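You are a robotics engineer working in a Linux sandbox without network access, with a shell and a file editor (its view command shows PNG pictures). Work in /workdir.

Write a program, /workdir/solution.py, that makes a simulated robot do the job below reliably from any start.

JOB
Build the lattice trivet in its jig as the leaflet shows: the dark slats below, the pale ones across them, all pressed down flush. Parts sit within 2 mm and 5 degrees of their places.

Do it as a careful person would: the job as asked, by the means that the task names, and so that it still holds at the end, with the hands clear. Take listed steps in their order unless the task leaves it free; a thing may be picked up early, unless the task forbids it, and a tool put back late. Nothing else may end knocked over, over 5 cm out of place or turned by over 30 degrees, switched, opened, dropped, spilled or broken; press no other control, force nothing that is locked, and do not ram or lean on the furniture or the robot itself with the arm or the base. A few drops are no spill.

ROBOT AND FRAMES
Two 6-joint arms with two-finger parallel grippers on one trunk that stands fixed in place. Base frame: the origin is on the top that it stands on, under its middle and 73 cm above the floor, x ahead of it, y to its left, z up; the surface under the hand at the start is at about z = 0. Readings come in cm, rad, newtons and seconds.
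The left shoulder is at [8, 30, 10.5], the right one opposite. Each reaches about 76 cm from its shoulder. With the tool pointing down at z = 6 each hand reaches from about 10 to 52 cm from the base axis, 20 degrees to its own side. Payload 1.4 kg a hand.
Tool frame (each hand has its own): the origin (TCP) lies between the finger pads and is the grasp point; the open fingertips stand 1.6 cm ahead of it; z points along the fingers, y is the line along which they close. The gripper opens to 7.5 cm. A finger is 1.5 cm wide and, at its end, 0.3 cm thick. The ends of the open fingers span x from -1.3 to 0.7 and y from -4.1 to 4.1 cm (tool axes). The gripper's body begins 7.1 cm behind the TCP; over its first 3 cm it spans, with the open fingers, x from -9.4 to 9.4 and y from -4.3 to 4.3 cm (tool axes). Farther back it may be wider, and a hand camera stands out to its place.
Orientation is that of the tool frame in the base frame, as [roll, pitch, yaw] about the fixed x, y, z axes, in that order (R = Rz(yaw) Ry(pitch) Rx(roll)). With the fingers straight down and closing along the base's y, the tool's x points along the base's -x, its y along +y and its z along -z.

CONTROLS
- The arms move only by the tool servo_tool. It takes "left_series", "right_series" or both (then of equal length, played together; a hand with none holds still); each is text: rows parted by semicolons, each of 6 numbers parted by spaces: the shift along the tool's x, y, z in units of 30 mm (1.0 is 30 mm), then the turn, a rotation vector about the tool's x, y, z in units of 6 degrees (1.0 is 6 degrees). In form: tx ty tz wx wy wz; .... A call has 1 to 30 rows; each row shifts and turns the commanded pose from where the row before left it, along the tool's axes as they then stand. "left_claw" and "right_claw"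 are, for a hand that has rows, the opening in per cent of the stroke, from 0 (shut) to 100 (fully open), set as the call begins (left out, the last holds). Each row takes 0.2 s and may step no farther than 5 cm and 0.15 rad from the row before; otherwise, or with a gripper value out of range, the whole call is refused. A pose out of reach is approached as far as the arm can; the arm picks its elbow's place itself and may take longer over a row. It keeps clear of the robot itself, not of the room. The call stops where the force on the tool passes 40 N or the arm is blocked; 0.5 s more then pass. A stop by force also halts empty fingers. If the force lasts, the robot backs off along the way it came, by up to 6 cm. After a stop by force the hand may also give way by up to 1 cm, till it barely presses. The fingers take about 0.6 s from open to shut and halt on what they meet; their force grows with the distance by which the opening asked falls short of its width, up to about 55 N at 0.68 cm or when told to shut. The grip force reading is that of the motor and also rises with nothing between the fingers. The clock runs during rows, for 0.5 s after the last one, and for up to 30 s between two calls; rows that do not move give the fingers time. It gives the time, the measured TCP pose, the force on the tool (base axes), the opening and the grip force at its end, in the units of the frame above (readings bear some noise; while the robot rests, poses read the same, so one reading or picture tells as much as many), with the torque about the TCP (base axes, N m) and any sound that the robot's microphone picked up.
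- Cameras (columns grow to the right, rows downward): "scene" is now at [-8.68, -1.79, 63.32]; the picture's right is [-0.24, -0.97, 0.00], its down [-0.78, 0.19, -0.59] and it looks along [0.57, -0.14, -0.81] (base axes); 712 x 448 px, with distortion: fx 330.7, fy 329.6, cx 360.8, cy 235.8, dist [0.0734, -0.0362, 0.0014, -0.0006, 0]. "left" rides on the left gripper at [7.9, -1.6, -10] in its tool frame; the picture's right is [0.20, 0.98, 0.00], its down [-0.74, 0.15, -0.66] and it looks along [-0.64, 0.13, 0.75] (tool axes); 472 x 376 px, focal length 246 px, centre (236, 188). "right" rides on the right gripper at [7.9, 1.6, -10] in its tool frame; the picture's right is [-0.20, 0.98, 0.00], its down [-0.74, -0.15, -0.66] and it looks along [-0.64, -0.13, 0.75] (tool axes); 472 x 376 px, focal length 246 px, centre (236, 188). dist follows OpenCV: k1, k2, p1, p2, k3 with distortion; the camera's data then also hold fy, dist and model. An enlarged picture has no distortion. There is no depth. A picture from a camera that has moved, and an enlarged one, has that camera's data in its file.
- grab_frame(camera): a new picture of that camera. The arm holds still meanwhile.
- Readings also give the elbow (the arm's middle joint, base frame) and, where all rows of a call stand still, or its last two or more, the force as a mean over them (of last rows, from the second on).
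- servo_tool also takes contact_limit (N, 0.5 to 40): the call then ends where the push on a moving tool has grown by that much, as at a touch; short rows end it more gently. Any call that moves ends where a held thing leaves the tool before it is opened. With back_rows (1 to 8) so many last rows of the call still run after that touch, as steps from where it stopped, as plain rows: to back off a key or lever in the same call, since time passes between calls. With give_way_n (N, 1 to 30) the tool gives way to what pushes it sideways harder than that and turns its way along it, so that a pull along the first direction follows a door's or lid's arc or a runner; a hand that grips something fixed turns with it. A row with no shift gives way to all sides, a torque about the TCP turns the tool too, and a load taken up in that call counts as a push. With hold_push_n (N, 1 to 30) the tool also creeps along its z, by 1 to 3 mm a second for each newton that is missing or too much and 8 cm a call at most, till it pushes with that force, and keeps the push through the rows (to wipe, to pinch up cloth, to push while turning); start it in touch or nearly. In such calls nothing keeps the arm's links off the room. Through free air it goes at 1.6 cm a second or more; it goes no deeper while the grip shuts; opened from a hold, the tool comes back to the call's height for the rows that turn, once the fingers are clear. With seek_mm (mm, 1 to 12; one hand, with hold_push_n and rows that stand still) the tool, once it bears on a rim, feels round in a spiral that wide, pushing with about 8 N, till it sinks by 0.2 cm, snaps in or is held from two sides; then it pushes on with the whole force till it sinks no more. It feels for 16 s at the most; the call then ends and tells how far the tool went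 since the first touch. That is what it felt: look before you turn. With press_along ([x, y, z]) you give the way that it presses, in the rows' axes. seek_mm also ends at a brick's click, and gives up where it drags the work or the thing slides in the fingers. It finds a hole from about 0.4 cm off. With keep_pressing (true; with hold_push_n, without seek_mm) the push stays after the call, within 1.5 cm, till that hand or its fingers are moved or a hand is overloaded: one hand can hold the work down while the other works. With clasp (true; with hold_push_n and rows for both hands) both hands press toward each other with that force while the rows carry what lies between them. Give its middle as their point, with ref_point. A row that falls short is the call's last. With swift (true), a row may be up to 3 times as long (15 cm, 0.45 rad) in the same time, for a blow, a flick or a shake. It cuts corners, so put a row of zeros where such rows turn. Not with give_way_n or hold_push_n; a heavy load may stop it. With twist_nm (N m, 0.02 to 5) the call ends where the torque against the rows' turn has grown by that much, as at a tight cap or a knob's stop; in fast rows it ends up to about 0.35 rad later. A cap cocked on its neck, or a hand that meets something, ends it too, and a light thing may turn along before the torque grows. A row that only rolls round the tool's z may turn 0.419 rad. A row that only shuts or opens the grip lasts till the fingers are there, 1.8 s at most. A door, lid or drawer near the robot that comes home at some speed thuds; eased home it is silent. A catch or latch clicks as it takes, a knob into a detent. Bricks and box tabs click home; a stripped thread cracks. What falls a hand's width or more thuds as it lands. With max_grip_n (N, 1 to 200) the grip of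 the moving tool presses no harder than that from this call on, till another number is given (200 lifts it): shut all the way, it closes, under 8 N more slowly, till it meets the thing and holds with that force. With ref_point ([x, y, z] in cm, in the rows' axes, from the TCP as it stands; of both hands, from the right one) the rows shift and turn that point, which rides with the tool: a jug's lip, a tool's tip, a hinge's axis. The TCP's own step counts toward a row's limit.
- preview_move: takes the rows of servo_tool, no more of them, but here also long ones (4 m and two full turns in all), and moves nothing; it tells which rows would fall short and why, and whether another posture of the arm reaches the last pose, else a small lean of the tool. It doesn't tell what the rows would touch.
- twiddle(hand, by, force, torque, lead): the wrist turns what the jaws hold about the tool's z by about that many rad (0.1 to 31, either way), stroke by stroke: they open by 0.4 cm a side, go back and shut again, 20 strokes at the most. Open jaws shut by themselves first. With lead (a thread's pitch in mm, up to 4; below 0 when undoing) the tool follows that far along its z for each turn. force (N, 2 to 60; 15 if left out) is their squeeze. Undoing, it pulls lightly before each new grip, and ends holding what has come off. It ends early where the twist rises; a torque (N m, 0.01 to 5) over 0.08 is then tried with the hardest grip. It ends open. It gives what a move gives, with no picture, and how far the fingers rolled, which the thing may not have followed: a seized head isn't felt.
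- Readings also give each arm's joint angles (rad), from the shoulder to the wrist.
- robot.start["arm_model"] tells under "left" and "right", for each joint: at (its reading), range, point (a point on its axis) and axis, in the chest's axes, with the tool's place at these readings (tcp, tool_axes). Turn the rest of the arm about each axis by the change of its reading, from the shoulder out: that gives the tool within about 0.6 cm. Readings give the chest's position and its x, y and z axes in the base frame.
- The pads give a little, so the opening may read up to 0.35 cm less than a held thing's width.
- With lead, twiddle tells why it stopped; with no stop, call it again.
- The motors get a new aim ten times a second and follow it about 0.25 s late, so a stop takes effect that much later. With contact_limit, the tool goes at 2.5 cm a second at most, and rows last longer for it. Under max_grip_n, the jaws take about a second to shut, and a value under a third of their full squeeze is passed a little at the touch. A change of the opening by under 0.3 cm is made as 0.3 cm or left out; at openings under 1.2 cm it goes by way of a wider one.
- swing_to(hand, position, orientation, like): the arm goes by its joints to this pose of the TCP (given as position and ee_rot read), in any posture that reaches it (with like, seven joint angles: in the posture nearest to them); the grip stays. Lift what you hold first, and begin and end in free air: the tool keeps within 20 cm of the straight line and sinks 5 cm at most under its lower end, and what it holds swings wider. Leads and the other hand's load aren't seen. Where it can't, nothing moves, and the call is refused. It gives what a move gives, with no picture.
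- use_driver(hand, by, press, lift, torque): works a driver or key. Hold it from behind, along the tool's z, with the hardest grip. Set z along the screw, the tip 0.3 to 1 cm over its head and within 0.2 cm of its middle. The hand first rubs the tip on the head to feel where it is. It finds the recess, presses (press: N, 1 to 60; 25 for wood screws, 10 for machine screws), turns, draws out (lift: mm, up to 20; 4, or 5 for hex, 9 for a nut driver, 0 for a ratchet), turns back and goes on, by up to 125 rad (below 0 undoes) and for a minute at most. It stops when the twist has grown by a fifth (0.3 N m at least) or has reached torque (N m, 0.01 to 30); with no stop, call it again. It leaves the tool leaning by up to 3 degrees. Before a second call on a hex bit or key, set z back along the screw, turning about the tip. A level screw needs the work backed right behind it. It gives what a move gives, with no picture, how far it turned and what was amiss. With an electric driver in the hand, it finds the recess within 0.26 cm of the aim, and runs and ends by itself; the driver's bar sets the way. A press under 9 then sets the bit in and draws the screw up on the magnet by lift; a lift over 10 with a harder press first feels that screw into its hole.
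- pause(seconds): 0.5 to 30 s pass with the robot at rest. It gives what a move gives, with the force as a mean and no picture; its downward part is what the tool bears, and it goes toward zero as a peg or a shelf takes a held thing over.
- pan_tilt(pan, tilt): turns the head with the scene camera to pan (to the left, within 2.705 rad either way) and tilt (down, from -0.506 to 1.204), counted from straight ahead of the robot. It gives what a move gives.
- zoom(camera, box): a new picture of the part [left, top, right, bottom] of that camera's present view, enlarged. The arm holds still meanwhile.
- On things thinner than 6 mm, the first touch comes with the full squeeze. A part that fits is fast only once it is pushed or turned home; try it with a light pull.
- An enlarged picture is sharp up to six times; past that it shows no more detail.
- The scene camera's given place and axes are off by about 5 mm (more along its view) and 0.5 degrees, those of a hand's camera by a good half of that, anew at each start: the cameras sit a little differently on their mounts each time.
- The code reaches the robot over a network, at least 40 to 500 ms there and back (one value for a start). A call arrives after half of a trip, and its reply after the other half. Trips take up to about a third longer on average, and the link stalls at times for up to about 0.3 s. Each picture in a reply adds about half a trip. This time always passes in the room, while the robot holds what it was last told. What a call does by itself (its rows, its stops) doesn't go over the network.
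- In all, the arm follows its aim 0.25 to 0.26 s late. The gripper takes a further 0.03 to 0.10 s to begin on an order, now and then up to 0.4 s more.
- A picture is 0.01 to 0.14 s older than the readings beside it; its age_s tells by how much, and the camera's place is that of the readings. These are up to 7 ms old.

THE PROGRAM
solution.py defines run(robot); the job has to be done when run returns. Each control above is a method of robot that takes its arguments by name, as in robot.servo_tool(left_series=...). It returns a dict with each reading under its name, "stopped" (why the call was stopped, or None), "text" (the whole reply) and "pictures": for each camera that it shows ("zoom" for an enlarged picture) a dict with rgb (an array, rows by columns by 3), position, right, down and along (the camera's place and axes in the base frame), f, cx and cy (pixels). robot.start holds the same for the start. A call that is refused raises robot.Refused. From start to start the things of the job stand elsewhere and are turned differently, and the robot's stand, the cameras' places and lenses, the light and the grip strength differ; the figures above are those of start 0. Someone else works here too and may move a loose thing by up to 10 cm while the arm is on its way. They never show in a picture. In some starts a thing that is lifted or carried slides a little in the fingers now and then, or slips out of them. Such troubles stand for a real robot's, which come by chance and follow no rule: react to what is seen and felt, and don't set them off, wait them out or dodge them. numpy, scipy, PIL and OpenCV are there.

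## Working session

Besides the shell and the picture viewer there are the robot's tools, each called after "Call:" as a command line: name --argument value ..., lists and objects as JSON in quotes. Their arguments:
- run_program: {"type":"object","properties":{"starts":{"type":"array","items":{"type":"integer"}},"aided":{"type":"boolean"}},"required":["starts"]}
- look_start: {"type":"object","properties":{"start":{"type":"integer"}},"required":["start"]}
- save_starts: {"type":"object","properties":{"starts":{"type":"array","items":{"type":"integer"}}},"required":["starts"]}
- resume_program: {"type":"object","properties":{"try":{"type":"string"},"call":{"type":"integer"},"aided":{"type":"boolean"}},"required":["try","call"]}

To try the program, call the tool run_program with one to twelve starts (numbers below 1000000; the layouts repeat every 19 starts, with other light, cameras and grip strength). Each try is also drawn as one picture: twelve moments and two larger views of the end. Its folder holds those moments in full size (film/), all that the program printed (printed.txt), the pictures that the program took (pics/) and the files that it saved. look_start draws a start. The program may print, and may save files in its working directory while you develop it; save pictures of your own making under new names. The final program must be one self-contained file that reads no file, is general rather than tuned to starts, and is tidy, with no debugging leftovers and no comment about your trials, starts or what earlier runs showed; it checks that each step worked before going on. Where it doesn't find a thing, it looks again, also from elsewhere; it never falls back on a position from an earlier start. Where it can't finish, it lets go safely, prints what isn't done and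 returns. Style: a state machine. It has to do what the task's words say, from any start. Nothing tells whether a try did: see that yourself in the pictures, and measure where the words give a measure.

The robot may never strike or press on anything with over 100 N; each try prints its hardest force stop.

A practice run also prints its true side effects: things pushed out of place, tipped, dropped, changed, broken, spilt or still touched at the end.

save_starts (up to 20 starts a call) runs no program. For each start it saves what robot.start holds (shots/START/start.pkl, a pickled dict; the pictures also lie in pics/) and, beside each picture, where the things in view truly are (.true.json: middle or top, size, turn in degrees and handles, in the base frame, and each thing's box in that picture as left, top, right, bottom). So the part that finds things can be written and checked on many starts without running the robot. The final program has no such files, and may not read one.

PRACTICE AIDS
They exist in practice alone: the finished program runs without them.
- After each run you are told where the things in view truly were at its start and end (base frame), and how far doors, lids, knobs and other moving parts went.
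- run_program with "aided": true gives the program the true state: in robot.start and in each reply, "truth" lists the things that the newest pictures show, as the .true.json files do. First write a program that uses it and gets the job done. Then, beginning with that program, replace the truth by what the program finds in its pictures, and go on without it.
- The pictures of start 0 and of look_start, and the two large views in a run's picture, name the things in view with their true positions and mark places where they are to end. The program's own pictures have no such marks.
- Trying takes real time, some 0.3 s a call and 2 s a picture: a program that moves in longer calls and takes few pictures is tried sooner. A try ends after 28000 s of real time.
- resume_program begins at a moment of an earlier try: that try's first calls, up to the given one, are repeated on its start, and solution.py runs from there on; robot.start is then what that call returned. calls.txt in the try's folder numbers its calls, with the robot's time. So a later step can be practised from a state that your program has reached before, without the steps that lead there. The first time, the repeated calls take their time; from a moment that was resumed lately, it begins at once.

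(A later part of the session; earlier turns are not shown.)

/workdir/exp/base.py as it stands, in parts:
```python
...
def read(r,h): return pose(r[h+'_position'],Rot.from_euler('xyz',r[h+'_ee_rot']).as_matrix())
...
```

Call:
run_program --starts '[122,123,124,125,126,127,128,129,130,131,132,133]' --aided false

```text
start 122: the program ran to its end; ended at 650 s after 357 calls; force stops 0; side effects: none; picture: runs/027_start122/film.png
truly, at the start (base frame, cm): trivet jig middle [40.0, 2.0, 2.0], turned -90.0 degrees; long walnut slat middle [41.3, 33.6, 2.0], turned -176.0 degrees; long walnut slat middle [46.3, 17.8, 0.6], turned -172.0 degrees; short walnut slat middle [38.8, 28.7, 2.0], turned 9.0 degrees; short walnut slat middle [34.4, 42.2, 2.0], turned -133.0 degrees; long maple slat middle [47.3, -22.2, 2.0], turned -88.0 degrees; long maple slat middle [33.8, -28.1, 2.0], turned -170.0 degrees; long maple slat middle [38.2, -33.3, 2.0], turned -1.0 degrees; short maple slat middle [33.9, -20.5, 2.0], turned 15.0 degrees; short maple slat middle [43.4, -44.1, 0.6], turned 0.0 degrees; dark slat board middle [38.4, 31.7, 0.5], turned -83.0 degrees; pale slat board middle [39.1, -28.6, 0.5], turned -91.0 degrees; orange featherboard middle [38.4, 61.0, 0.7], turned 1.0 degrees; trivet leaflet middle [67.9, 2.9, 13.3], turned -89.0 degrees; new featherboard middle [38.4, 70.5, 0.7], turned -4.0 degrees
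truly, at the end (base frame, cm): trivet jig middle [40.0, 2.0, 2.0], turned -90.0 degrees; long walnut slat middle [38.0, 2.0, 4.5], turned 90.0 degrees; long walnut slat middle [42.0, 2.0, 4.5], turned -90.0 degrees; short walnut slat middle [46.0, 2.0, 4.5], turned -90.0 degrees; short walnut slat middle [34.0, 2.0, 4.5], turned 90.0 degrees; long maple slat middle [39.9, 6.0, 4.5], turned -180.0 degrees; long maple slat middle [40.0, 2.0, 4.5], turned -180.0 degrees; long maple slat middle [39.9, -2.0, 4.5], turned 0.0 degrees; short maple slat middle [40.0, -6.0, 4.5], turned 0.0 degrees; short maple slat middle [39.9, 10.0, 4.5], turned -180.0 degrees; orange featherboard middle [38.4, 61.0, 0.7], turned 1.0 degrees; new featherboard middle [38.4, 70.5, 0.7], turned -4.0 degrees
The trivet is built.

start 123: the program ran to its end; ended at 739 s after 423 calls; force stops 0; side effects: none; picture: runs/027_start123/film.png
truly, at the start (base frame, cm): trivet jig middle [34.2, 5.6, 2.0], turned -80.0 degrees; long walnut slat middle [31.5, 40.8, 2.0], turned -178.0 degrees; long walnut slat middle [32.9, 26.8, 2.0], turned 3.0 degrees; short walnut slat middle [33.6, 32.6, 2.0], turned 5.0 degrees; short walnut slat middle [27.0, 36.5, 2.0], turned -1.0 degrees; long maple slat middle [35.3, -13.9, 2.0], turned 2.0 degrees; long maple slat middle [34.5, -23.5, 2.0], turned 1.0 degrees; long maple slat middle [32.2, -28.7, 2.0], turned -4.0 degrees; short maple slat middle [37.3, -18.0, 2.0], turned 16.0 degrees; short maple slat middle [40.2, -38.8, 1.1], turned 166.0 degrees; dark slat board middle [33.5, 35.6, 0.5], turned -87.0 degrees; pale slat board middle [34.5, -23.5, 0.5], turned -90.0 degrees; trivet leaflet middle [62.5, 7.0, 13.3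], turned -90.0 degrees; orange featherboard middle [33.4, 66.0, 0.7], turned 1.0 degrees
truly, at the end (base frame, cm): trivet jig middle [34.2, 5.6, 2.0], turned -80.0 degrees; long walnut slat middle [36.1, 6.0, 4.5], turned 100.0 degrees; long walnut slat middle [32.2, 5.3, 4.5], turned -80.0 degrees; short walnut slat middle [40.1, 6.7, 4.5], turned -80.0 degrees; short walnut slat middle [28.3, 4.5, 4.5], turned -80.0 degrees; long maple slat middle [33.5, 9.6, 4.5], turned 10.0 degrees; long maple slat middle [34.9, 1.7, 4.5], turned 10.0 degrees; long maple slat middle [34.2, 5.6, 4.5], turned 10.0 degrees; short maple slat middle [35.5, -2.3, 4.5], turned 10.0 degrees; short maple slat middle [32.8, 13.5, 4.5], turned -170.0 degrees; orange featherboard middle [33.4, 66.0, 0.7], turned 1.0 degrees; new featherboard middle [33.4, 75.5, 0.7], turned -4.0 degrees; dark slat board middle [33.5, 35.6, 0.5], turned -87.0 degrees
Setback: the long pale slat is not where it was.
Setback: the left arm was stopped (stopped in row 4 (left hand): the held thing left the tool; the commanded pose is now the measured one).
The trivet is built.

start 124: the program ran to its end; ended at 560 s after 337 calls; force stops 0; side effects: none; picture: runs/027_start124/film.png
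truly, at the start (base frame, cm): trivet jig middle [32.3, 1.9, 2.0], turned -113.0 degrees; long walnut slat middle [37.5, 35.5, 2.0], turned -2.0 degrees; long walnut slat middle [38.5, 23.8, 2.0], turned 0.0 degrees; short walnut slat middle [39.5, 29.5, 2.0], turned 2.0 degrees; short walnut slat middle [41.0, 44.5, 2.0], turned 177.0 degrees; long maple slat middle [40.3, -18.9, 2.0], turned 2.0 degrees; long maple slat middle [39.5, -28.5, 2.0], turned 1.0 degrees; long maple slat middle [35.0, -41.9, 1.9], turned -88.0 degrees; short maple slat middle [43.4, -23.6, 2.0], turned -14.0 degrees; short maple slat middle [42.3, -39.0, 2.0], turned 44.0 degrees; dark slat board middle [39.5, 32.5, 0.5], turned -90.0 degrees; pale slat board middle [39.5, -28.5, 0.5], turned -90.0 degrees; orange featherboard middle [38.4, 61.0, 0.7], turned 1.0 degrees; trivet leaflet middle [66.3, 3.6, 13.3], turned -90.0 degrees; new featherboard middle [38.4, 70.5, 0.7], turned -4.0 degrees
truly, at the end (base frame, cm): trivet jig middle [32.3, 1.9, 2.0], turned -113.0 degrees; long walnut slat middle [34.1, 1.1, 4.5], turned -113.0 degrees; long walnut slat middle [30.4, 2.6, 4.5], turned -113.0 degrees; short walnut slat middle [26.8, 4.2, 4.5], turned -113.0 degrees; short walnut slat middle [37.8, -0.4, 4.5], turned 67.0 degrees; long maple slat middle [33.8, 5.6, 4.5], turned -23.0 degrees; long maple slat middle [32.3, 1.9, 4.5], turned -23.0 degrees; long maple slat middle [30.7, -1.8, 4.5], turned -23.0 degrees; short maple slat middle [29.2, -5.5, 4.5], turned -23.0 degrees; short maple slat middle [35.4, 9.3, 4.5], turned 157.0 degrees; orange featherboard middle [38.4, 61.0, 0.7], turned 1.0 degrees; new featherboard middle [38.4, 70.5, 0.7], turned -4.0 degrees
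Setback: the long dark slat is not where it was.
The trivet is built.

start 125: the program ran to its end; ended at 544 s after 318 calls; force stops 0; side effects: none; picture: runs/027_start125/film.png
truly, at the start (base frame, cm): trivet jig middle [41.9, -3.7, 2.0], turned 100.0 degrees; long walnut slat middle [32.5, 26.6, 2.0], turned 0.0 degrees; long walnut slat middle [39.2, 17.7, 2.0], turned 2.0 degrees; short walnut slat middle [40.0, 23.4, 2.0], turned 4.0 degrees; short walnut slat middle [48.1, 34.5, 2.0], turned -6.0 degrees; long maple slat middle [37.9, -23.9, 2.0], turned 0.0 degrees; long maple slat middle [36.7, -33.4, 2.0], turned -1.0 degrees; long maple slat middle [35.7, -38.2, 2.0], turned -2.0 degrees; short maple slat middle [46.5, -27.8, 2.0], turned -178.0 degrees; short maple slat middle [40.0, -42.1, 2.0], turned -11.0 degrees; dark slat board middle [39.9, 26.4, 0.5], turned -88.0 degrees; pale slat board middle [36.7, -33.4, 0.5], turned -92.0 degrees; orange featherboard middle [38.4, 56.0, 0.7], turned 1.0 degrees; new featherboard middle [38.4, 65.5, 0.7], turned -4.0 degrees; trivet leaflet middle [67.2, -2.4, 13.3], turned -90.0 degrees
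truly, at the end (base frame, cm): trivet jig middle [41.9, -3.7, 2.0], turned 100.0 degrees; long walnut slat middle [39.9, -4.1, 4.5], turned -80.0 degrees; long walnut slat middle [43.8, -3.4, 4.5], turned -80.0 degrees; short walnut slat middle [36.0, -4.8, 4.5], turned -80.0 degrees; short walnut slat middle [47.8, -2.6, 4.5], turned -80.0 degrees; long maple slat middle [42.6, -7.7, 4.5], turned 11.0 degrees; long maple slat middle [41.9, -3.7, 4.5], turned 11.0 degrees; long maple slat middle [41.1, 0.2, 4.5], turned 11.0 degrees; short maple slat middle [40.4, 4.1, 4.5], turned -170.0 degrees; short maple slat middle [43.3, -11.6, 4.5], turned 10.0 degrees; orange featherboard middle [38.4, 56.0, 0.7], turned 1.0 degrees; new featherboard middle [38.4, 65.5, 0.7], turned -4.0 degrees
The trivet is built.

start 126: the program ran to its end; ended at 477 s after 305 calls; force stops 0; side effects: none; picture: runs/027_start126/film.png
truly, at the start (base frame, cm): trivet jig middle [38.1, -0.8, 2.0], turned 180.0 degrees; long walnut slat middle [36.7, 33.2, 2.0], turned -9.0 degrees; long walnut slat middle [36.3, 21.4, 2.0], turned -7.0 degrees; short walnut slat middle [38.0, 27.0, 2.0], turned -5.0 degrees; short walnut slat middle [37.3, 40.2, 2.0], turned -170.0 degrees; long maple slat middle [36.3, -19.7, 2.0], turned 0.0 degrees; long maple slat middle [34.0, -41.2, 2.0], turned 3.0 degrees; long maple slat middle [34.1, -34.0, 2.0], turned -2.0 degrees; short maple slat middle [33.7, -24.4, 2.0], turned -3.0 degrees; short maple slat middle [37.7, -28.4, 2.0], turned 2.0 degrees; dark slat board middle [38.4, 29.9, 0.5], turned -97.0 degrees; pale slat board middle [35.1, -29.2, 0.5], turned -92.0 degrees; orange featherboard middle [38.4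, 61.0, 0.7], turned 1.0 degrees; trivet leaflet middle [66.8, 2.9, 13.3], turned -91.0 degrees; new featherboard middle [38.4, 70.5, 0.7], turned -4.0 degrees
truly, at the end (base frame, cm): trivet jig middle [38.1, -0.8, 2.0], turned 180.0 degrees; long walnut slat middle [38.1, 1.2, 4.5], turned 0.0 degrees; long walnut slat middle [38.1, -2.8, 4.5], turned 0.0 degrees; short walnut slat middle [38.1, 5.2, 4.5], turned 0.0 degrees; short walnut slat middle [38.1, -6.8, 4.5], turned 180.0 degrees; long maple slat middle [42.1, -0.8, 4.5], turned 90.0 degrees; long maple slat middle [34.1, -0.8, 4.5], turned 90.0 degrees; long maple slat middle [38.1, -0.8, 4.5], turned 90.0 degrees; short maple slat middle [30.1, -0.8, 4.5], turned 90.0 degrees; short maple slat middle [46.1, -0.8, 4.5], turned 90.0 degrees; orange featherboard middle [38.4, 61.0, 0.7], turned 1.0 degrees; new featherboard middle [38.4, 70.5, 0.7], turned -4.0 degrees
The trivet is built.

start 127: the program ran to its end; ended at 631 s after 372 calls; force stops 0; side effects: none; picture: runs/027_start127/film.png
truly, at the start (base frame, cm): trivet jig middle [35.3, 7.2, 2.0], turned -84.0 degrees; long walnut slat middle [36.2, 47.0, 2.0], turned -170.0 degrees; long walnut slat middle [37.6, 33.3, 2.0], turned 177.0 degrees; short walnut slat middle [36.3, 37.3, 2.0], turned 4.0 degrees; short walnut slat middle [39.4, 25.3, 0.6], turned -180.0 degrees; long maple slat middle [38.3, -14.4, 2.0], turned 2.0 degrees; long maple slat middle [38.1, -20.7, 2.0], turned -20.0 degrees; long maple slat middle [32.5, -31.0, 2.0], turned 1.0 degrees; short maple slat middle [48.1, -9.5, 0.6], turned -177.0 degrees; short maple slat middle [44.4, -34.6, 2.0], turned -8.0 degrees; pale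 slat board middle [37.6, -24.0, 0.5], turned -90.0 degrees; dark slat board middle [36.2, 40.3, 0.5], turned -88.0 degrees; trivet leaflet middle [67.0, 5.6, 13.3], turned -87.0 degrees; orange featherboard middle [38.4, 66.0, 0.7], turned 1.0 degrees
truly, at the end (base frame, cm): trivet jig middle [35.3, 7.2, 2.0], turned -84.0 degrees; long walnut slat middle [37.2, 7.5, 4.5], turned 96.0 degrees; long walnut slat middle [33.3, 7.0, 4.5], turned 96.0 degrees; short walnut slat middle [29.3, 6.5, 4.5], turned -84.0 degrees; short walnut slat middle [41.2, 7.9, 4.5], turned -84.0 degrees; long maple slat middle [34.8, 11.2, 4.5], turned 7.0 degrees; long maple slat middle [35.7, 3.2, 4.5], turned 7.0 degrees; long maple slat middle [35.3, 7.2, 4.5], turned 7.0 degrees; short maple slat middle [34.4, 15.2, 4.5], turned 7.0 degrees; short maple slat middle [36.1, -0.7, 4.5], turned 7.0 degrees; orange featherboard middle [38.4, 66.0, 0.7], turned 1.0 degrees; new featherboard middle [38.4, 75.5, 0.7], turned -4.0 degrees; dark slat board middle [36.2, 40.3, 0.5], turned -88.0 degrees
Setback: the short dark slat is not seen in the right hand.
The trivet is built.

start 128: the program ran to its end; ended at 608 s after 340 calls; force stops 0; side effects: none; picture: runs/027_start128/film.png
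truly, at the start (base frame, cm): trivet jig middle [40.0, -3.0, 2.0], turned -90.0 degrees; long walnut slat middle [36.8, 30.6, 2.0], turned -1.0 degrees; long walnut slat middle [38.1, 18.9, 2.0], turned 1.0 degrees; short walnut slat middle [38.9, 24.7, 2.0], turned 3.0 degrees; short walnut slat middle [33.1, 38.2, 2.0], turned -137.0 degrees; long maple slat middle [34.8, -19.8, 1.7], turned -177.0 degrees; long maple slat middle [36.0, -34.2, 2.0], turned -10.0 degrees; long maple slat middle [34.5, -42.5, 2.0], turned 172.0 degrees; short maple slat middle [48.4, -25.0, 2.0], turned 27.0 degrees; short maple slat middle [32.5, -45.5, 2.0], turned -14.0 degrees; dark slat board middle [38.9, 27.7, 0.5], turned -89.0 degrees; pale slat board middle [36.0, -34.2, 0.5], turned -101.0 degrees; orange featherboard middle [38.4, 56.0, 0.7], turned 1.0 degrees; trivet leaflet middle [67.3, -3.9, 13.3], turned -90.0 degrees; new featherboard middle [38.4, 65.5, 0.7], turned -4.0 degrees
truly, at the end (base frame, cm): trivet jig middle [40.0, -3.0, 2.0], turned -90.0 degrees; long walnut slat middle [38.0, -3.0, 4.5], turned -90.0 degrees; long walnut slat middle [42.0, -3.0, 4.5], turned -90.0 degrees; short walnut slat middle [46.0, -3.0, 4.5], turned -90.0 degrees; short walnut slat middle [34.0, -3.0, 4.5], turned 90.0 degrees; long maple slat middle [40.0, 1.0, 4.5], turned 180.0 degrees; long maple slat middle [39.9, -3.0, 4.5], turned 0.0 degrees; long maple slat middle [39.9, -7.0, 4.5], turned 180.0 degrees; short maple slat middle [40.0, 4.9, 4.5], turned 0.0 degrees; short maple slat middle [40.0, -11.1, 4.5], turned 0.0 degrees; orange featherboard middle [38.4, 56.0, 0.7], turned 1.0 degrees; new featherboard middle [38.4, 65.5, 0.7], turned -4.0 degrees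; pale slat board middle [36.0, -34.2, 0.5], turned -101.0 degrees
Setback: the short dark slat is not where it was.
The trivet is built.

start 129: the program ran to its end; ended at 929 s after 453 calls; force stops 0; side effects: none; picture: runs/027_start129/film.png
truly, at the start (base frame, cm): trivet jig middle [37.6, 10.8, 2.0], turned -5.0 degrees; long walnut slat middle [36.4, 50.8, 1.9], turned 146.0 degrees; long walnut slat middle [30.7, 26.4, 2.0], turned 9.0 degrees; short walnut slat middle [28.8, 36.6, 2.0], turned 176.0 degrees; short walnut slat middle [43.7, 34.0, 2.0], turned -8.0 degrees; long maple slat middle [39.0, -9.9, 1.8], turned -150.0 degrees; long maple slat middle [34.5, -23.5, 2.0], turned 1.0 degrees; long maple slat middle [33.7, -28.3, 2.0], turned 0.0 degrees; short maple slat middle [32.9, -18.7, 2.0], turned -1.0 degrees; short maple slat middle [38.1, -36.6, 1.9], turned 82.0 degrees; dark slat board middle [35.1, 37.5, 0.5], turned -88.0 degrees; pale slat board middle [34.5, -23.5, 0.5], turned -90.0 degrees; trivet leaflet middle [62.7, 8.1, 13.3], turned -90.0 degrees; orange featherboard middle [33.4, 66.0, 0.7], turned 1.0 degrees
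truly, at the end (base frame, cm): trivet jig middle [37.6, 10.8, 2.0], turned -5.0 degrees; long walnut slat middle [37.4, 8.8, 4.5], turned 175.0 degrees; long walnut slat middle [37.7, 12.8, 4.5], turned -5.0 degrees; short walnut slat middle [38.1, 16.8, 4.5], turned 175.0 degrees; short walnut slat middle [37.0, 4.8, 4.5], turned -5.0 degrees; long maple slat middle [37.5, 10.8, 4.5], turned 85.0 degrees; long maple slat middle [41.5, 10.4, 4.5], turned 85.0 degrees; long maple slat middle [33.6, 11.2, 4.5], turned 85.0 degrees; short maple slat middle [29.6, 11.5, 4.5], turned 85.0 degrees; short maple slat middle [45.5, 10.1, 4.5], turned -95.0 degrees; orange featherboard middle [33.4, 66.0, 0.7], turned 1.0 degrees; new featherboard middle [33.4, 75.5, 0.7], turned -4.0 degrees; dark slat board middle [35.1, 37.5, 0.5], turned -88.0 degrees
Setback: a long pale slat does not sit in its place.
Setback: a long dark slat does not sit in its place.
Setback: the long dark slat is not where it was.
Setback: the long dark slat is not where it was.
Setback: the fingers did not close on the long dark slat as they should.
The trivet is built.

start 130: the program ran to its end; ended at 633 s after 320 calls; force stops 0; side effects: none; picture: runs/027_start130/film.png
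truly, at the start (base frame, cm): trivet jig middle [31.6, -5.8, 2.0], turned -15.0 degrees; long walnut slat middle [44.1, 21.9, 2.0], turned 176.0 degrees; long walnut slat middle [33.9, 13.5, 0.6], turned 172.0 degrees; short walnut slat middle [46.6, 35.8, 2.0], turned -27.0 degrees; short walnut slat middle [44.9, 29.1, 2.0], turned 177.0 degrees; long maple slat middle [39.1, -24.2, 2.0], turned 1.0 degrees; long maple slat middle [33.7, -33.9, 2.0], turned -178.0 degrees; long maple slat middle [37.1, -38.5, 2.0], turned -1.0 degrees; short maple slat middle [39.8, -29.3, 2.0], turned 17.0 degrees; short maple slat middle [44.6, -43.5, 2.0], turned -157.0 degrees; dark slat board middle [38.5, 28.9, 0.5], turned -89.0 degrees; pale slat board middle [38.1, -33.8, 0.5], turned -91.0 degrees; orange featherboard middle [38.4, 56.0, 0.7], turned 1.0 degrees; trivet leaflet middle [66.6, -11.0, 13.3], turned -93.0 degrees; new featherboard middle [38.4, 65.5, 0.7], turned -4.0 degrees
truly, at the end (base frame, cm): trivet jig middle [31.6, -5.8, 2.0], turned -15.0 degrees; long walnut slat middle [32.1, -3.9, 4.5], turned 165.0 degrees; long walnut slat middle [31.0, -7.7, 4.5], turned -15.0 degrees; short walnut slat middle [30.0, -11.6, 4.5], turned -15.0 degrees; short walnut slat middle [33.1, 0.0, 4.5], turned 165.0 degrees; long maple slat middle [35.4, -6.8, 4.5], turned 75.0 degrees; long maple slat middle [31.5, -5.8, 4.5], turned -105.0 degrees; long maple slat middle [27.7, -4.8, 4.5], turned 75.0 degrees; short maple slat middle [23.8, -3.8, 4.5], turned 75.0 degrees; short maple slat middle [39.3, -7.9, 4.5], turned -105.0 degrees; orange featherboard middle [38.4, 56.0, 0.7], turned 1.0 degrees; new featherboard middle [38.4, 65.5, 0.7], turned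 -4.0 degrees
The trivet is built.

start 131: the program ran to its end; ended at 1075 s after 482 calls; force stops 0; side effects: none; picture: runs/027_start131/film.png
truly, at the start (base frame, cm): trivet jig middle [40.0, 12.0, 2.0], turned -90.0 degrees; long walnut slat middle [48.0, 55.1, 2.0], turned -123.0 degrees; long walnut slat middle [44.8, 32.7, 2.0], turned -3.0 degrees; short walnut slat middle [37.7, 41.7, 2.0], turned 178.0 degrees; long maple slat middle [34.3, -5.1, 0.6], turned 176.0 degrees; long maple slat middle [47.2, -18.4, 2.0], turned 1.0 degrees; long maple slat middle [39.6, -24.7, 2.0], turned 3.0 degrees; short maple slat middle [38.3, -15.2, 2.0], turned 2.0 degrees; short maple slat middle [41.4, -27.5, 2.0], turned 180.0 degrees; pale slat board middle [40.1, -19.9, 0.5], turned -87.0 degrees; dark slat board middle [39.5, 42.5, 0.5], turned -90.0 degrees; trivet leaflet middle [68.0, 10.2, 13.3], turned -90.0 degrees; orange featherboard middle [38.4, 71.0, 0.7], turned 1.0 degrees
truly, at the end (base frame, cm): trivet jig middle [40.0, 12.0, 2.0], turned -90.0 degrees; long walnut slat middle [42.0, 12.0, 4.5], turned 90.0 degrees; long walnut slat middle [38.0, 12.0, 4.5], turned -90.0 degrees; short walnut slat middle [34.0, 12.0, 4.5], turned 90.0 degrees; short walnut slat middle [46.0, 12.0, 4.5], turned 90.0 degrees; long maple slat middle [40.0, 16.0, 4.5], turned -180.0 degrees; long maple slat middle [40.0, 12.0, 4.5], turned 0.0 degrees; long maple slat middle [40.0, 8.0, 4.5], turned 0.0 degrees; short maple slat middle [40.0, 20.0, 4.5], turned -180.0 degrees; short maple slat middle [40.0, 4.0, 4.5], turned -180.0 degrees; orange featherboard middle [38.4, 71.0, 0.7], turned 1.0 degrees; new featherboard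 middle [38.4, 80.5, 0.7], turned -4.0 degrees
Setback: the fingers did not close on the long pale slat as they should.
Setback: the fingers did not close on the long pale slat as they should.
The trivet is built.

start 132: the program ran to its end; ended at 598 s after 344 calls; force stops 0; side effects: none; picture: runs/027_start132/film.png
truly, at the start (base frame, cm): trivet jig middle [31.1, 12.2, 2.0], turned -116.0 degrees; long walnut slat middle [27.5, 45.5, 2.0], turned -2.0 degrees; long walnut slat middle [28.5, 33.8, 2.0], turned 0.0 degrees; short walnut slat middle [36.7, 39.2, 2.0], turned 165.0 degrees; short walnut slat middle [33.5, 54.7, 2.0], turned -171.0 degrees; long maple slat middle [30.3, -8.9, 2.0], turned 2.0 degrees; long maple slat middle [25.4, -13.3, 2.0], turned -172.0 degrees; long maple slat middle [22.2, -22.9, 2.0], turned 174.0 degrees; short maple slat middle [38.7, -22.7, 2.0], turned 18.0 degrees; short maple slat middle [27.1, -28.1, 2.0], turned -2.0 degrees; pale slat board middle [29.5, -18.5, 0.5], turned -90.0 degrees; dark slat board middle [29.5, 42.5, 0.5], turned -90.0 degrees; trivet leaflet middle [57.5, 12.0, 13.3], turned -90.0 degrees; orange featherboard middle [28.4, 71.0, 0.7], turned 1.0 degrees
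truly, at the end (base frame, cm): trivet jig middle [31.1, 12.2, 2.0], turned -116.0 degrees; long walnut slat middle [32.9, 11.3, 4.5], turned -116.0 degrees; long walnut slat middle [29.3, 13.1, 4.5], turned -116.0 degrees; short walnut slat middle [25.7, 14.8, 4.5], turned 64.0 degrees; short walnut slat middle [36.4, 9.5, 4.5], turned 64.0 degrees; long maple slat middle [31.1, 12.2, 4.5], turned -26.0 degrees; long maple slat middle [29.3, 8.6, 4.5], turned 154.0 degrees; long maple slat middle [32.8, 15.8, 4.5], turned -26.0 degrees; short maple slat middle [34.6, 19.3, 4.5], turned -26.0 degrees; short maple slat middle [27.5, 5.0, 4.5], turned -26.0 degrees; orange featherboard middle [28.4, 71.0, 0.7], turned 1.0 degrees; dark slat board middle [29.5, 42.5, 0.5], turned -90.0 degrees
The trivet is built.

start 133: the program ran to its end; ended at 707 s after 402 calls; force stops 0; side effects: none; picture: runs/027_start133/film.png
truly, at the start (base frame, cm): trivet jig middle [42.2, -8.3, 2.0], turned 83.0 degrees; long walnut slat middle [36.0, 27.0, 2.0], turned -9.0 degrees; long walnut slat middle [37.2, 13.4, 2.0], turned 168.0 degrees; short walnut slat middle [38.5, 21.3, 2.0], turned -23.0 degrees; short walnut slat middle [44.1, 33.9, 2.0], turned 144.0 degrees; long maple slat middle [33.2, -22.8, 1.1], turned 173.0 degrees; long maple slat middle [40.1, -38.6, 2.0], turned 1.0 degrees; long maple slat middle [47.1, -44.2, 2.0], turned 0.0 degrees; short maple slat middle [38.5, -33.8, 2.0], turned -1.0 degrees; short maple slat middle [42.0, -52.2, 1.8], turned -152.0 degrees; dark slat board middle [37.6, 23.8, 0.5], turned -97.0 degrees; pale slat board middle [40.1, -38.6, 0.5], turned -90.0 degrees; orange featherboard middle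 [38.4, 51.0, 0.7], turned 1.0 degrees; new featherboard middle [38.4, 60.5, 0.7], turned -4.0 degrees; trivet leaflet middle [67.3, -7.4, 13.3], turned -90.0 degrees; black star knob middle [28.5, 70.5, 1.4], turned 90.0 degrees
truly, at the end (base frame, cm): trivet jig middle [42.2, -8.3, 2.0], turned 83.0 degrees; long walnut slat middle [44.2, -8.5, 4.5], turned 83.0 degrees; long walnut slat middle [40.2, -8.0, 4.5], turned 83.0 degrees; short walnut slat middle [36.2, -7.6, 4.5], turned -97.0 degrees; short walnut slat middle [48.1, -9.1, 4.5], turned 83.0 degrees; long maple slat middle [42.7, -4.3, 4.5], turned -7.0 degrees; long maple slat middle [42.2, -8.3, 4.5], turned -7.0 degrees; long maple slat middle [41.7, -12.3, 4.5], turned -7.0 degrees; short maple slat middle [41.2, -16.2, 4.5], turned -7.0 degrees; short maple slat middle [43.2, -0.3, 4.5], turned 173.0 degrees; black star knob middle [28.5, 70.5, 1.4], turned 90.0 degrees; new featherboard middle [38.4, 60.5, 0.7], turned -4.0 degrees; orange featherboard middle [38.4, 51.0, 0.7], turned 1.0 degrees
Setback: the long pale slat is not where it was.
The trivet is built.
```

```bash
cd /workdir; cp solution.py tmp/solution_027.py; rm -rf tmp/src_027; cp -r src tmp/src_027; cat tmp/meas.py | head -30; ls runs/027_start129; cat tmp/jigs.py; cat tmp/grid.py
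```

```text
import numpy as np
# jig x,y,turn ; then slats x,y,turn in the order LD LD SD SD LP LP LP SP SP (all read z = 4.5)
D={100:[(40,-3,-90),(38,-3,90),(42,-3,90),(46,-3,90),(34,-3,90),(39.9,1,0),(40,-3,0),(39.9,-7,0),(40,-11,-180),(39.9,5,180)],
101:[(21.8,-4.9,-20),(22.4,-3,-20),(21.1,-6.8,160),(23.8,.7,-20),(19.7,-10.6,-20),(21.7,-4.9,70),(18,-3.6,70),(25.5,-6.3,-110),(14.2,-2.2,-110),(29.3,-7.6,-110)],
102:[(33.5,11.6,23),(34.2,9.8,23),(32.6,13.5,23),(31.1,17.1,23),(35.8,6.1,23),(33.4,11.6,113),(37.1,13.2,113),(29.7,10,113),(40.8,14.8,-67),(26.1,8.5,113)],
103:[(45.9,1.7,-90),(43.9,1.7,90),(47.9,1.7,90),(51.9,1.7,90),(39.9,1.7,90),(45.9,5.7,-180),(45.9,-2.3,-180),(45.9,1.7,0),(45.9,-6.3,0),(45.9,9.7,0)],
104:[(26.7,7,-76),(24.8,6.5,104),(28.6,7.5,-76),(32.5,8.4,-76),(20.9,5.5,-76),(25.7,10.9,14),(27.7,3.1,14),(26.7,7,14),(28.6,-.8,14),(24.8,14.8,14)],
105:[(32.3,1.9,-113),(30.4,2.7,-113),(34.1,1.1,-113),(26.8,4.2,-113),(37.9,-.4,67),(33.8,5.6,-22),(32.3,1.9,-22),(30.7,-1.8,-22),(29.2,-5.5,-22),(35.4,9.3,157)],
106:[(41.9,-3.7,100),(39.9,-4.1,-80),(43.8,-3.4,-80),(36,-4.8,-80),(47.8,-2.6,-80),(42.6,-7.7,11),(41.9,-3.8,11),(41.1,.2,11),(40.4,4.1,-170),(43.3,-11.6,10)],
107:[(38.1,-.8,180),(38.1,1.2,0),(38,-2.8,0),(38.1,5.2,0),(38,-6.8,180),(42.1,-.8,90),(34,-.8,90),(38,-.8,90),(30,-.8,90),(46,-.9,90)],
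108:[(35.3,7.2,-84),(37.3,7.4,96),(33.3,7,96),(29.3,6.5,-84),(41.2,7.8,-84),(34.8,11.1,6),(35.7,3.2,6),(35.2,7.2,6),(34.4,15.1,6),(36.1,-.8,6)],
109:[(40,-3,-90),(38,-3,-90),(42,-3.1,-90),(46,-3.1,-90),(34,-3.1,90),(39.9,-7.1,-180),(39.9,-3.1,0),(39.9,.9,-180),(39.9,4.9,0),(39.9,-11.1,0)]}
P=[[(0,2),(0,-2)]]*2+[[(0,6),(0,-6)]]*2+[[(0,0),(4,0),(-4,0)]]*3+[[(8,0),(-8,0)]]*2
for s,(j,*sl) in D.items():
    a=np.radians(j[2]);R=np.array([[np.cos(a),np.sin(a)],[-np.sin(a),np.cos(a)]]);e=[];an=[];used=set()
    for k,(x,y,t) in enumerate(sl):
        p=R@(np.array([x,y])-j[:2]);q=min(P[k],key=lambda q:np.linalg.norm(p-q));used.add(q)
        e.append(np.linalg.norm(p-q));an.append(abs((t-j[2]-90*(k>3)+90)%180-90))
    print(s,'slots',len(used),'max off %.1f mm'%(10*max(e)),'max turn',max(an))
calls.txt
film
film.png
pics
printed.txt
solution.py
exec(open('/workdir/tmp/insp.py').read().split("if __name__")[0])
d=glob.glob('/workdir/runs/'+sys.argv[1])[0];c=np.array(eval(sys.argv[2]));ims=[]
for fs in surveys(d)[2:]:
    v=hview(fs);q=v.project(c+np.array([(15,17,0),(15,-17,0),(-15,-17,0),(-15,17,0)])).astype(np.float32)
    M=cv2.getPerspectiveTransform(q,np.float32([(0,0),(630,0),(630,555),(0,555)]))
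    im=cv2.warpPerspective(np.clip(v.rgb,0,255).astype(np.uint8)[...,::-1],M,(630,555),flags=cv2.INTER_CUBIC)
    cv2.putText(im,os.path.basename(fs[0])[:3],(4,24),0,.8,(0,255,255),2);ims.append(im)
ims+=[ims[0]*0]*(-len(ims)%3)
cv2.imwrite('/workdir/tmp/a.png',np.vstack([np.hstack(ims[i:i+3]) for i in range(0,len(ims),3)]))
import sys,glob,cv2,numpy as np
run,cols,out=sys.argv[1],int(sys.argv[2]),sys.argv[3];ims=[]
for n in sys.argv[4:]:
    f=glob.glob('/workdir/runs/%s/pics/%03d_*.png'%(run,int(n)))[0];im=cv2.resize(cv2.imread(f),(472,376))
    cv2.putText(im,f.split('/')[-1][:-4],(4,20),0,.7,(0,255,255),2);ims.append(im)
ims+=[ims[0]*0]*(-len(ims)%cols)
cv2.imwrite(out,np.vstack([np.hstack(ims[i:i+cols]) for i in range(0,len(ims),cols)]))
```

View /workdir/runs/027_start129/film.png

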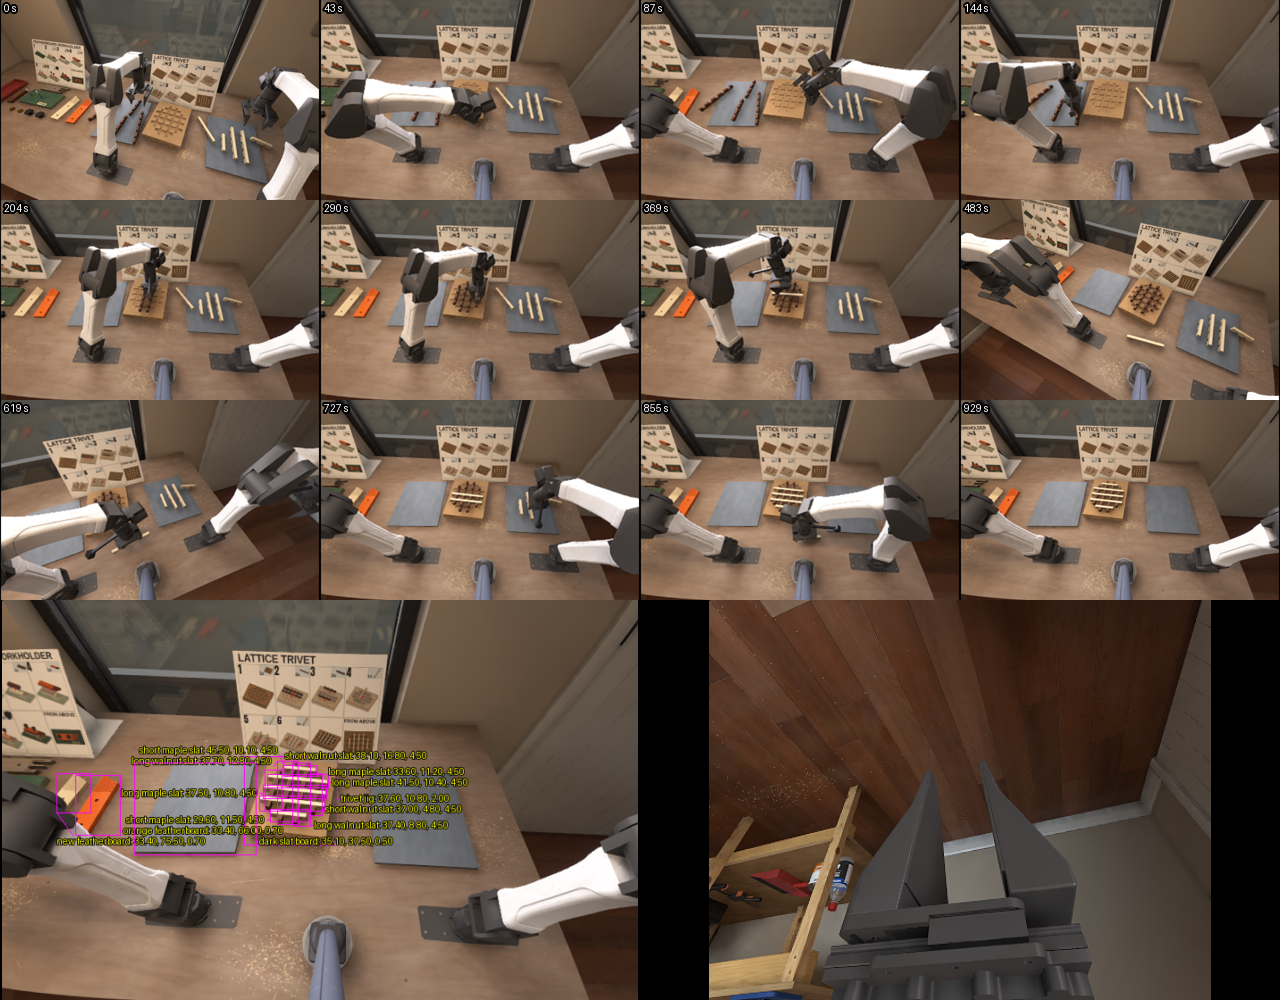

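```bash
cd /workdir; cat > tmp/meas27.py <<'EOF'
import numpy as np
D={122:[(40,2,-90),(38,2,90),(42,2,-90),(46,2,-90),(34,2,90),(39.9,6,-180),(40,2,-180),(39.9,-2,0),(40,-6,0),(39.9,10,-180)],
123:[(34.2,5.6,-80),(36.1,6,100),(32.2,5.3,-80),(40.1,6.7,-80),(28.3,4.5,-80),(33.5,9.6,10),(34.9,1.7,10),(34.2,5.6,10),(35.5,-2.3,10),(32.8,13.5,-170)],
124:[(32.3,1.9,-113),(34.1,1.1,-113),(30.4,2.6,-113),(26.8,4.2,-113),(37.8,-.4,67),(33.8,5.6,-23),(32.3,1.9,-23),(30.7,-1.8,-23),(29.2,-5.5,-23),(35.4,9.3,157)],
125:[(41.9,-3.7,100),(39.9,-4.1,-80),(43.8,-3.4,-80),(36,-4.8,-80),(47.8,-2.6,-80),(42.6,-7.7,11),(41.9,-3.7,11),(41.1,.2,11),(40.4,4.1,-170),(43.3,-11.6,10)],
126:[(38.1,-.8,180),(38.1,1.2,0),(38.1,-2.8,0),(38.1,5.2,0),(38.1,-6.8,180),(42.1,-.8,90),(34.1,-.8,90),(38.1,-.8,90),(30.1,-.8,90),(46.1,-.8,90)],
127:[(35.3,7.2,-84),(37.2,7.5,96),(33.3,7,96),(29.3,6.5,-84),(41.2,7.9,-84),(34.8,11.2,7),(35.7,3.2,7),(35.3,7.2,7),(34.4,15.2,7),(36.1,-.7,7)],
128:[(40,-3,-90),(38,-3,-90),(42,-3,-90),(46,-3,-90),(34,-3,90),(40,1,180),(39.9,-3,0),(39.9,-7,180),(40,4.9,0),(40,-11.1,0)],
129:[(37.6,10.8,-5),(37.4,8.8,175),(37.7,12.8,-5),(38.1,16.8,175),(37,4.8,-5),(37.5,10.8,85),(41.5,10.4,85),(33.6,11.2,85),(29.6,11.5,85),(45.5,10.1,-95)],
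130:[(31.6,-5.8,-15),(32.1,-3.9,165),(31,-7.7,-15),(30,-11.6,-15),(33.1,0,165),(35.4,-6.8,75),(31.5,-5.8,-105),(27.7,-4.8,75),(23.8,-3.8,75),(39.3,-7.9,-105)],
131:[(40,12,-90),(42,12,90),(38,12,-90),(34,12,90),(46,12,90),(40,16,-180),(40,12,0),(40,8,0),(40,20,-180),(40,4,-180)],
132:[(31.1,12.2,-116),(32.9,11.3,-116),(29.3,13.1,-116),(25.7,14.8,64),(36.4,9.5,64),(31.1,12.2,-26),(29.3,8.6,154),(32.8,15.8,-26),(34.6,19.3,-26),(27.5,5,-26)],
133:[(42.2,-8.3,83),(44.2,-8.5,83),(40.2,-8,83),(36.2,-7.6,-97),(48.1,-9.1,83),(42.7,-4.3,-7),(42.2,-8.3,-7),(41.7,-12.3,-7),(41.2,-16.2,-7),(43.2,-.3,173)]}
exec(open('/workdir/tmp/meas.py').read().split('(39.9,-11.1,0)]}\n')[1])
EOF
python3 tmp/meas27.py; python3 tmp/jigs.py 027_start129 "(37.6,10.8,4.5)"; python3 -c "
import cv2;im=cv2.imread('/workdir/tmp/a.png');print(im.shape);cv2.imwrite('/workdir/tmp/a.png',cv2.resize(im,None,fx=.75,fy=.75,interpolation=cv2.INTER_AREA))"
for s in 123 127 131; do echo == $s; grep -n -i -E "pause|swing|stopped|thud" runs/027_start$s/calls.txt | cut -c1-160; done; head -5 runs/027_start123/calls.txt | cut -c1-200
```

```text
122 slots 9 max off 1.0 mm max turn 0
123 slots 9 max off 0.9 mm max turn 0
124 slots 9 max off 1.0 mm max turn 0
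125 slots 9 max off 1.4 mm max turn 1
126 slots 9 max off 0.0 mm max turn 0
127 slots 9 max off 1.3 mm max turn 1
128 slots 9 max off 1.0 mm max turn 0
129 slots 9 max off 1.0 mm max turn 0
130 slots 9 max off 1.0 mm max turn 0
131 slots 9 max off 0.0 mm max turn 0
132 slots 9 max off 1.2 mm max turn 0
133 slots 9 max off 0.9 mm max turn 0
(1665, 1890, 3)
== 123
244:244 406.2 s pause
345:345 579.0 s swing_to
346:346 580.6 s pause
== 127
144:144 275.0 s pause
== 131
274:274 566.9 s pause
300:300 643.4 s pause
1 5.0 s servo_tool
2 10.0 s servo_tool
3 11.2 s pan_tilt
4 11.3 s grab_frame
5 11.5 s zoom
```

View /workdir/tmp/a.png

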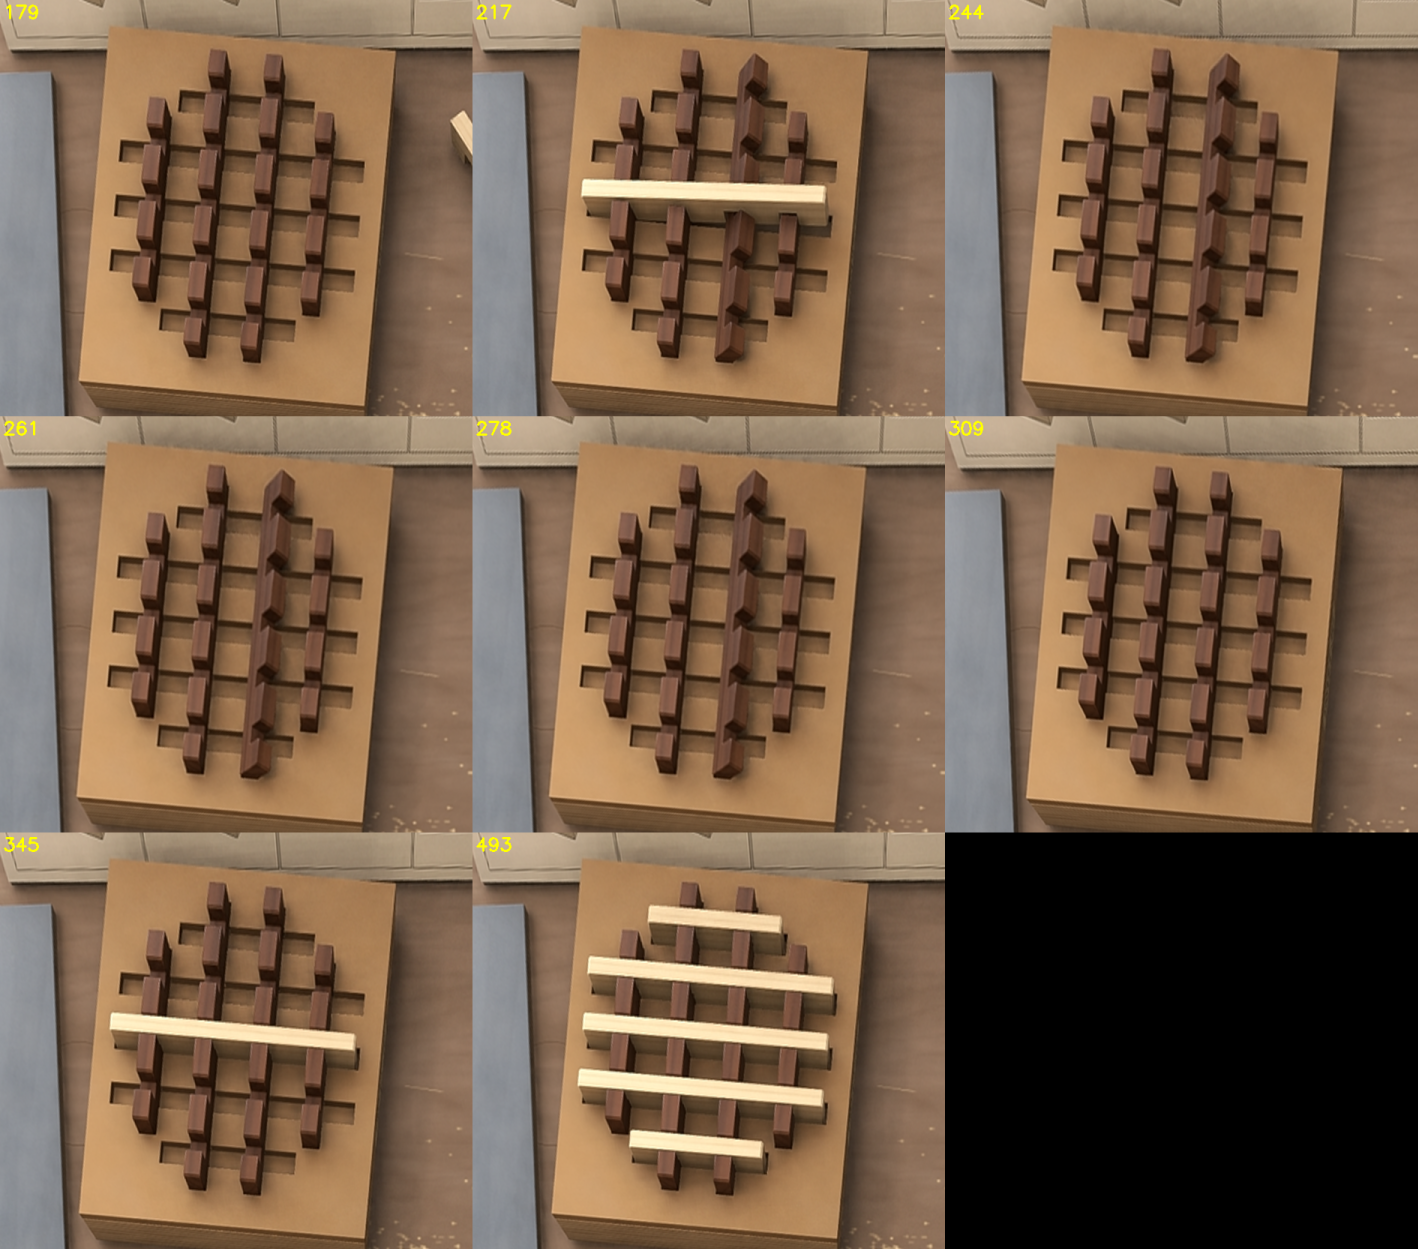

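```bash
cd /workdir; cat > tmp/around.py <<'EOF'
import sys,glob,cv2,numpy as np,os
rows=[]
for run,call in [a.split(':') for a in sys.argv[1:]]:
    d='/workdir/runs/'+run;L=[l.split() for l in open(d+'/calls.txt')]
    F=sorted(glob.glob(d+'/pics/*.png'))
    # map pictures to calls
    print(run,len(L),len(F),[os.path.basename(f) for f in F[:6]],[os.path.basename(f) for f in F[-3:]])
    print([ (l[0],l[3]) for l in L[int(call)-10:int(call)+3]])
EOF
python3 tmp/around.py 027_start123:345 027_start127:144 027_start131:274 027_start131:300; ls runs/027_start123/pics | grep png | awk -F_ '$1>340 && $1<400' | tr '\n' ' '
```

```text
027_start123 423 142 ['000_left.png', '000_right.png', '000_scene.png', '005_scene.png', '006_zoom.png', '007_zoom.png'] ['461_zoom.png', '462_zoom.png', '463_zoom.png']
[('336', 'servo_tool'), ('337', 'servo_tool'), ('338', 'servo_tool'), ('339', 'servo_tool'), ('340', 'servo_tool'), ('341', 'servo_tool'), ('342', 'servo_tool'), ('343', 'grab_frame'), ('344', 'servo_tool'), ('345', 'swing_to'), ('346', 'pause'), ('347', 'servo_tool'), ('348', 'servo_tool')]
027_start127 372 125 ['000_left.png', '000_right.png', '000_scene.png', '005_scene.png', '006_zoom.png', '007_zoom.png'] ['411_zoom.png', '412_zoom.png', '413_zoom.png']
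[('135', 'servo_tool'), ('136', 'servo_tool'), ('137', 'servo_tool'), ('138', 'servo_tool'), ('139', 'servo_tool'), ('140', 'servo_tool'), ('141', 'servo_tool'), ('142', 'servo_tool'), ('143', 'grab_frame'), ('144', 'pause'), ('145', 'servo_tool'), ('146', 'servo_tool'), ('147', 'pan_tilt')]
027_start131 482 163 ['000_left.png', '000_right.png', '000_scene.png', '006_scene.png', '007_zoom.png', '008_zoom.png'] ['530_zoom.png', '531_zoom.png', '532_zoom.png']
[('265', 'servo_tool'), ('266', 'grab_frame'), ('267', 'servo_tool'), ('268', 'servo_tool'), ('269', 'servo_tool'), ('270', 'grab_frame'), ('271', 'servo_tool'), ('272', 'servo_tool'), ('273', 'servo_tool'), ('274', 'pause'), ('275', 'servo_tool'), ('276', 'servo_tool'), ('277', 'servo_tool')]
027_start131 482 163 ['000_left.png', '000_right.png', '000_scene.png', '006_scene.png', '007_zoom.png', '008_zoom.png'] ['530_zoom.png', '531_zoom.png', '532_zoom.png']
[('291', 'grab_frame'), ('292', 'servo_tool'), ('293', 'servo_tool'), ('294', 'servo_tool'), ('295', 'grab_frame'), ('296', 'servo_tool'), ('297', 'servo_tool'), ('298', 'servo_tool'), ('299', 'servo_tool'), ('300', 'pause'), ('301', 'servo_tool'), ('302', 'servo_tool'), ('303', 'servo_tool')]
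346_right.png 351_right.png 353_right.png 357_right.png 362_right.png 364_right.png 369_left.png 379_left.png 390_scene.png 391_zoom.png 392_zoom.png 393_zoom.png 394_zoom.png 395_zoom.png 396_zoom.png 399_right.png 
```

```bash
cd /workdir; cat > tmp/around.py <<'EOF'
import sys,glob,cv2,numpy as np,os
rows=[]
for run,call,offs in [a.split(':') for a in sys.argv[1:]]:
    d='/workdir/runs/'+run;L=[l.split() for l in open(d+'/calls.txt')]
    F=[f for f in sorted(glob.glob(d+'/pics/*.png')) if not os.path.basename(f).startswith('000')]
    C=[int(l[0]) for l in L if l[3] in('grab_frame','zoom')];assert len(C)==len(F),(len(C),len(F))
    k=max(i for i,c in enumerate(C) if c<=int(call));ims=[]
    for o in eval(offs):
        im=cv2.resize(cv2.imread(F[k+o]),(472,376),interpolation=cv2.INTER_AREA)
        cv2.putText(im,run[-3:]+' call %d '%C[k+o]+os.path.basename(F[k+o])[4:-4],(4,20),0,.7,(0,255,255),2);ims.append(im)
    rows.append(np.hstack(ims))
cv2.imwrite('/workdir/tmp/b.png',np.vstack(rows))
EOF
python3 tmp/around.py 027_start123:345:-1,0,1 027_start127:144:-1,0,1 027_start131:274:-1,0,1 027_start131:300:-1,0,1
```

```text
(no output)
```

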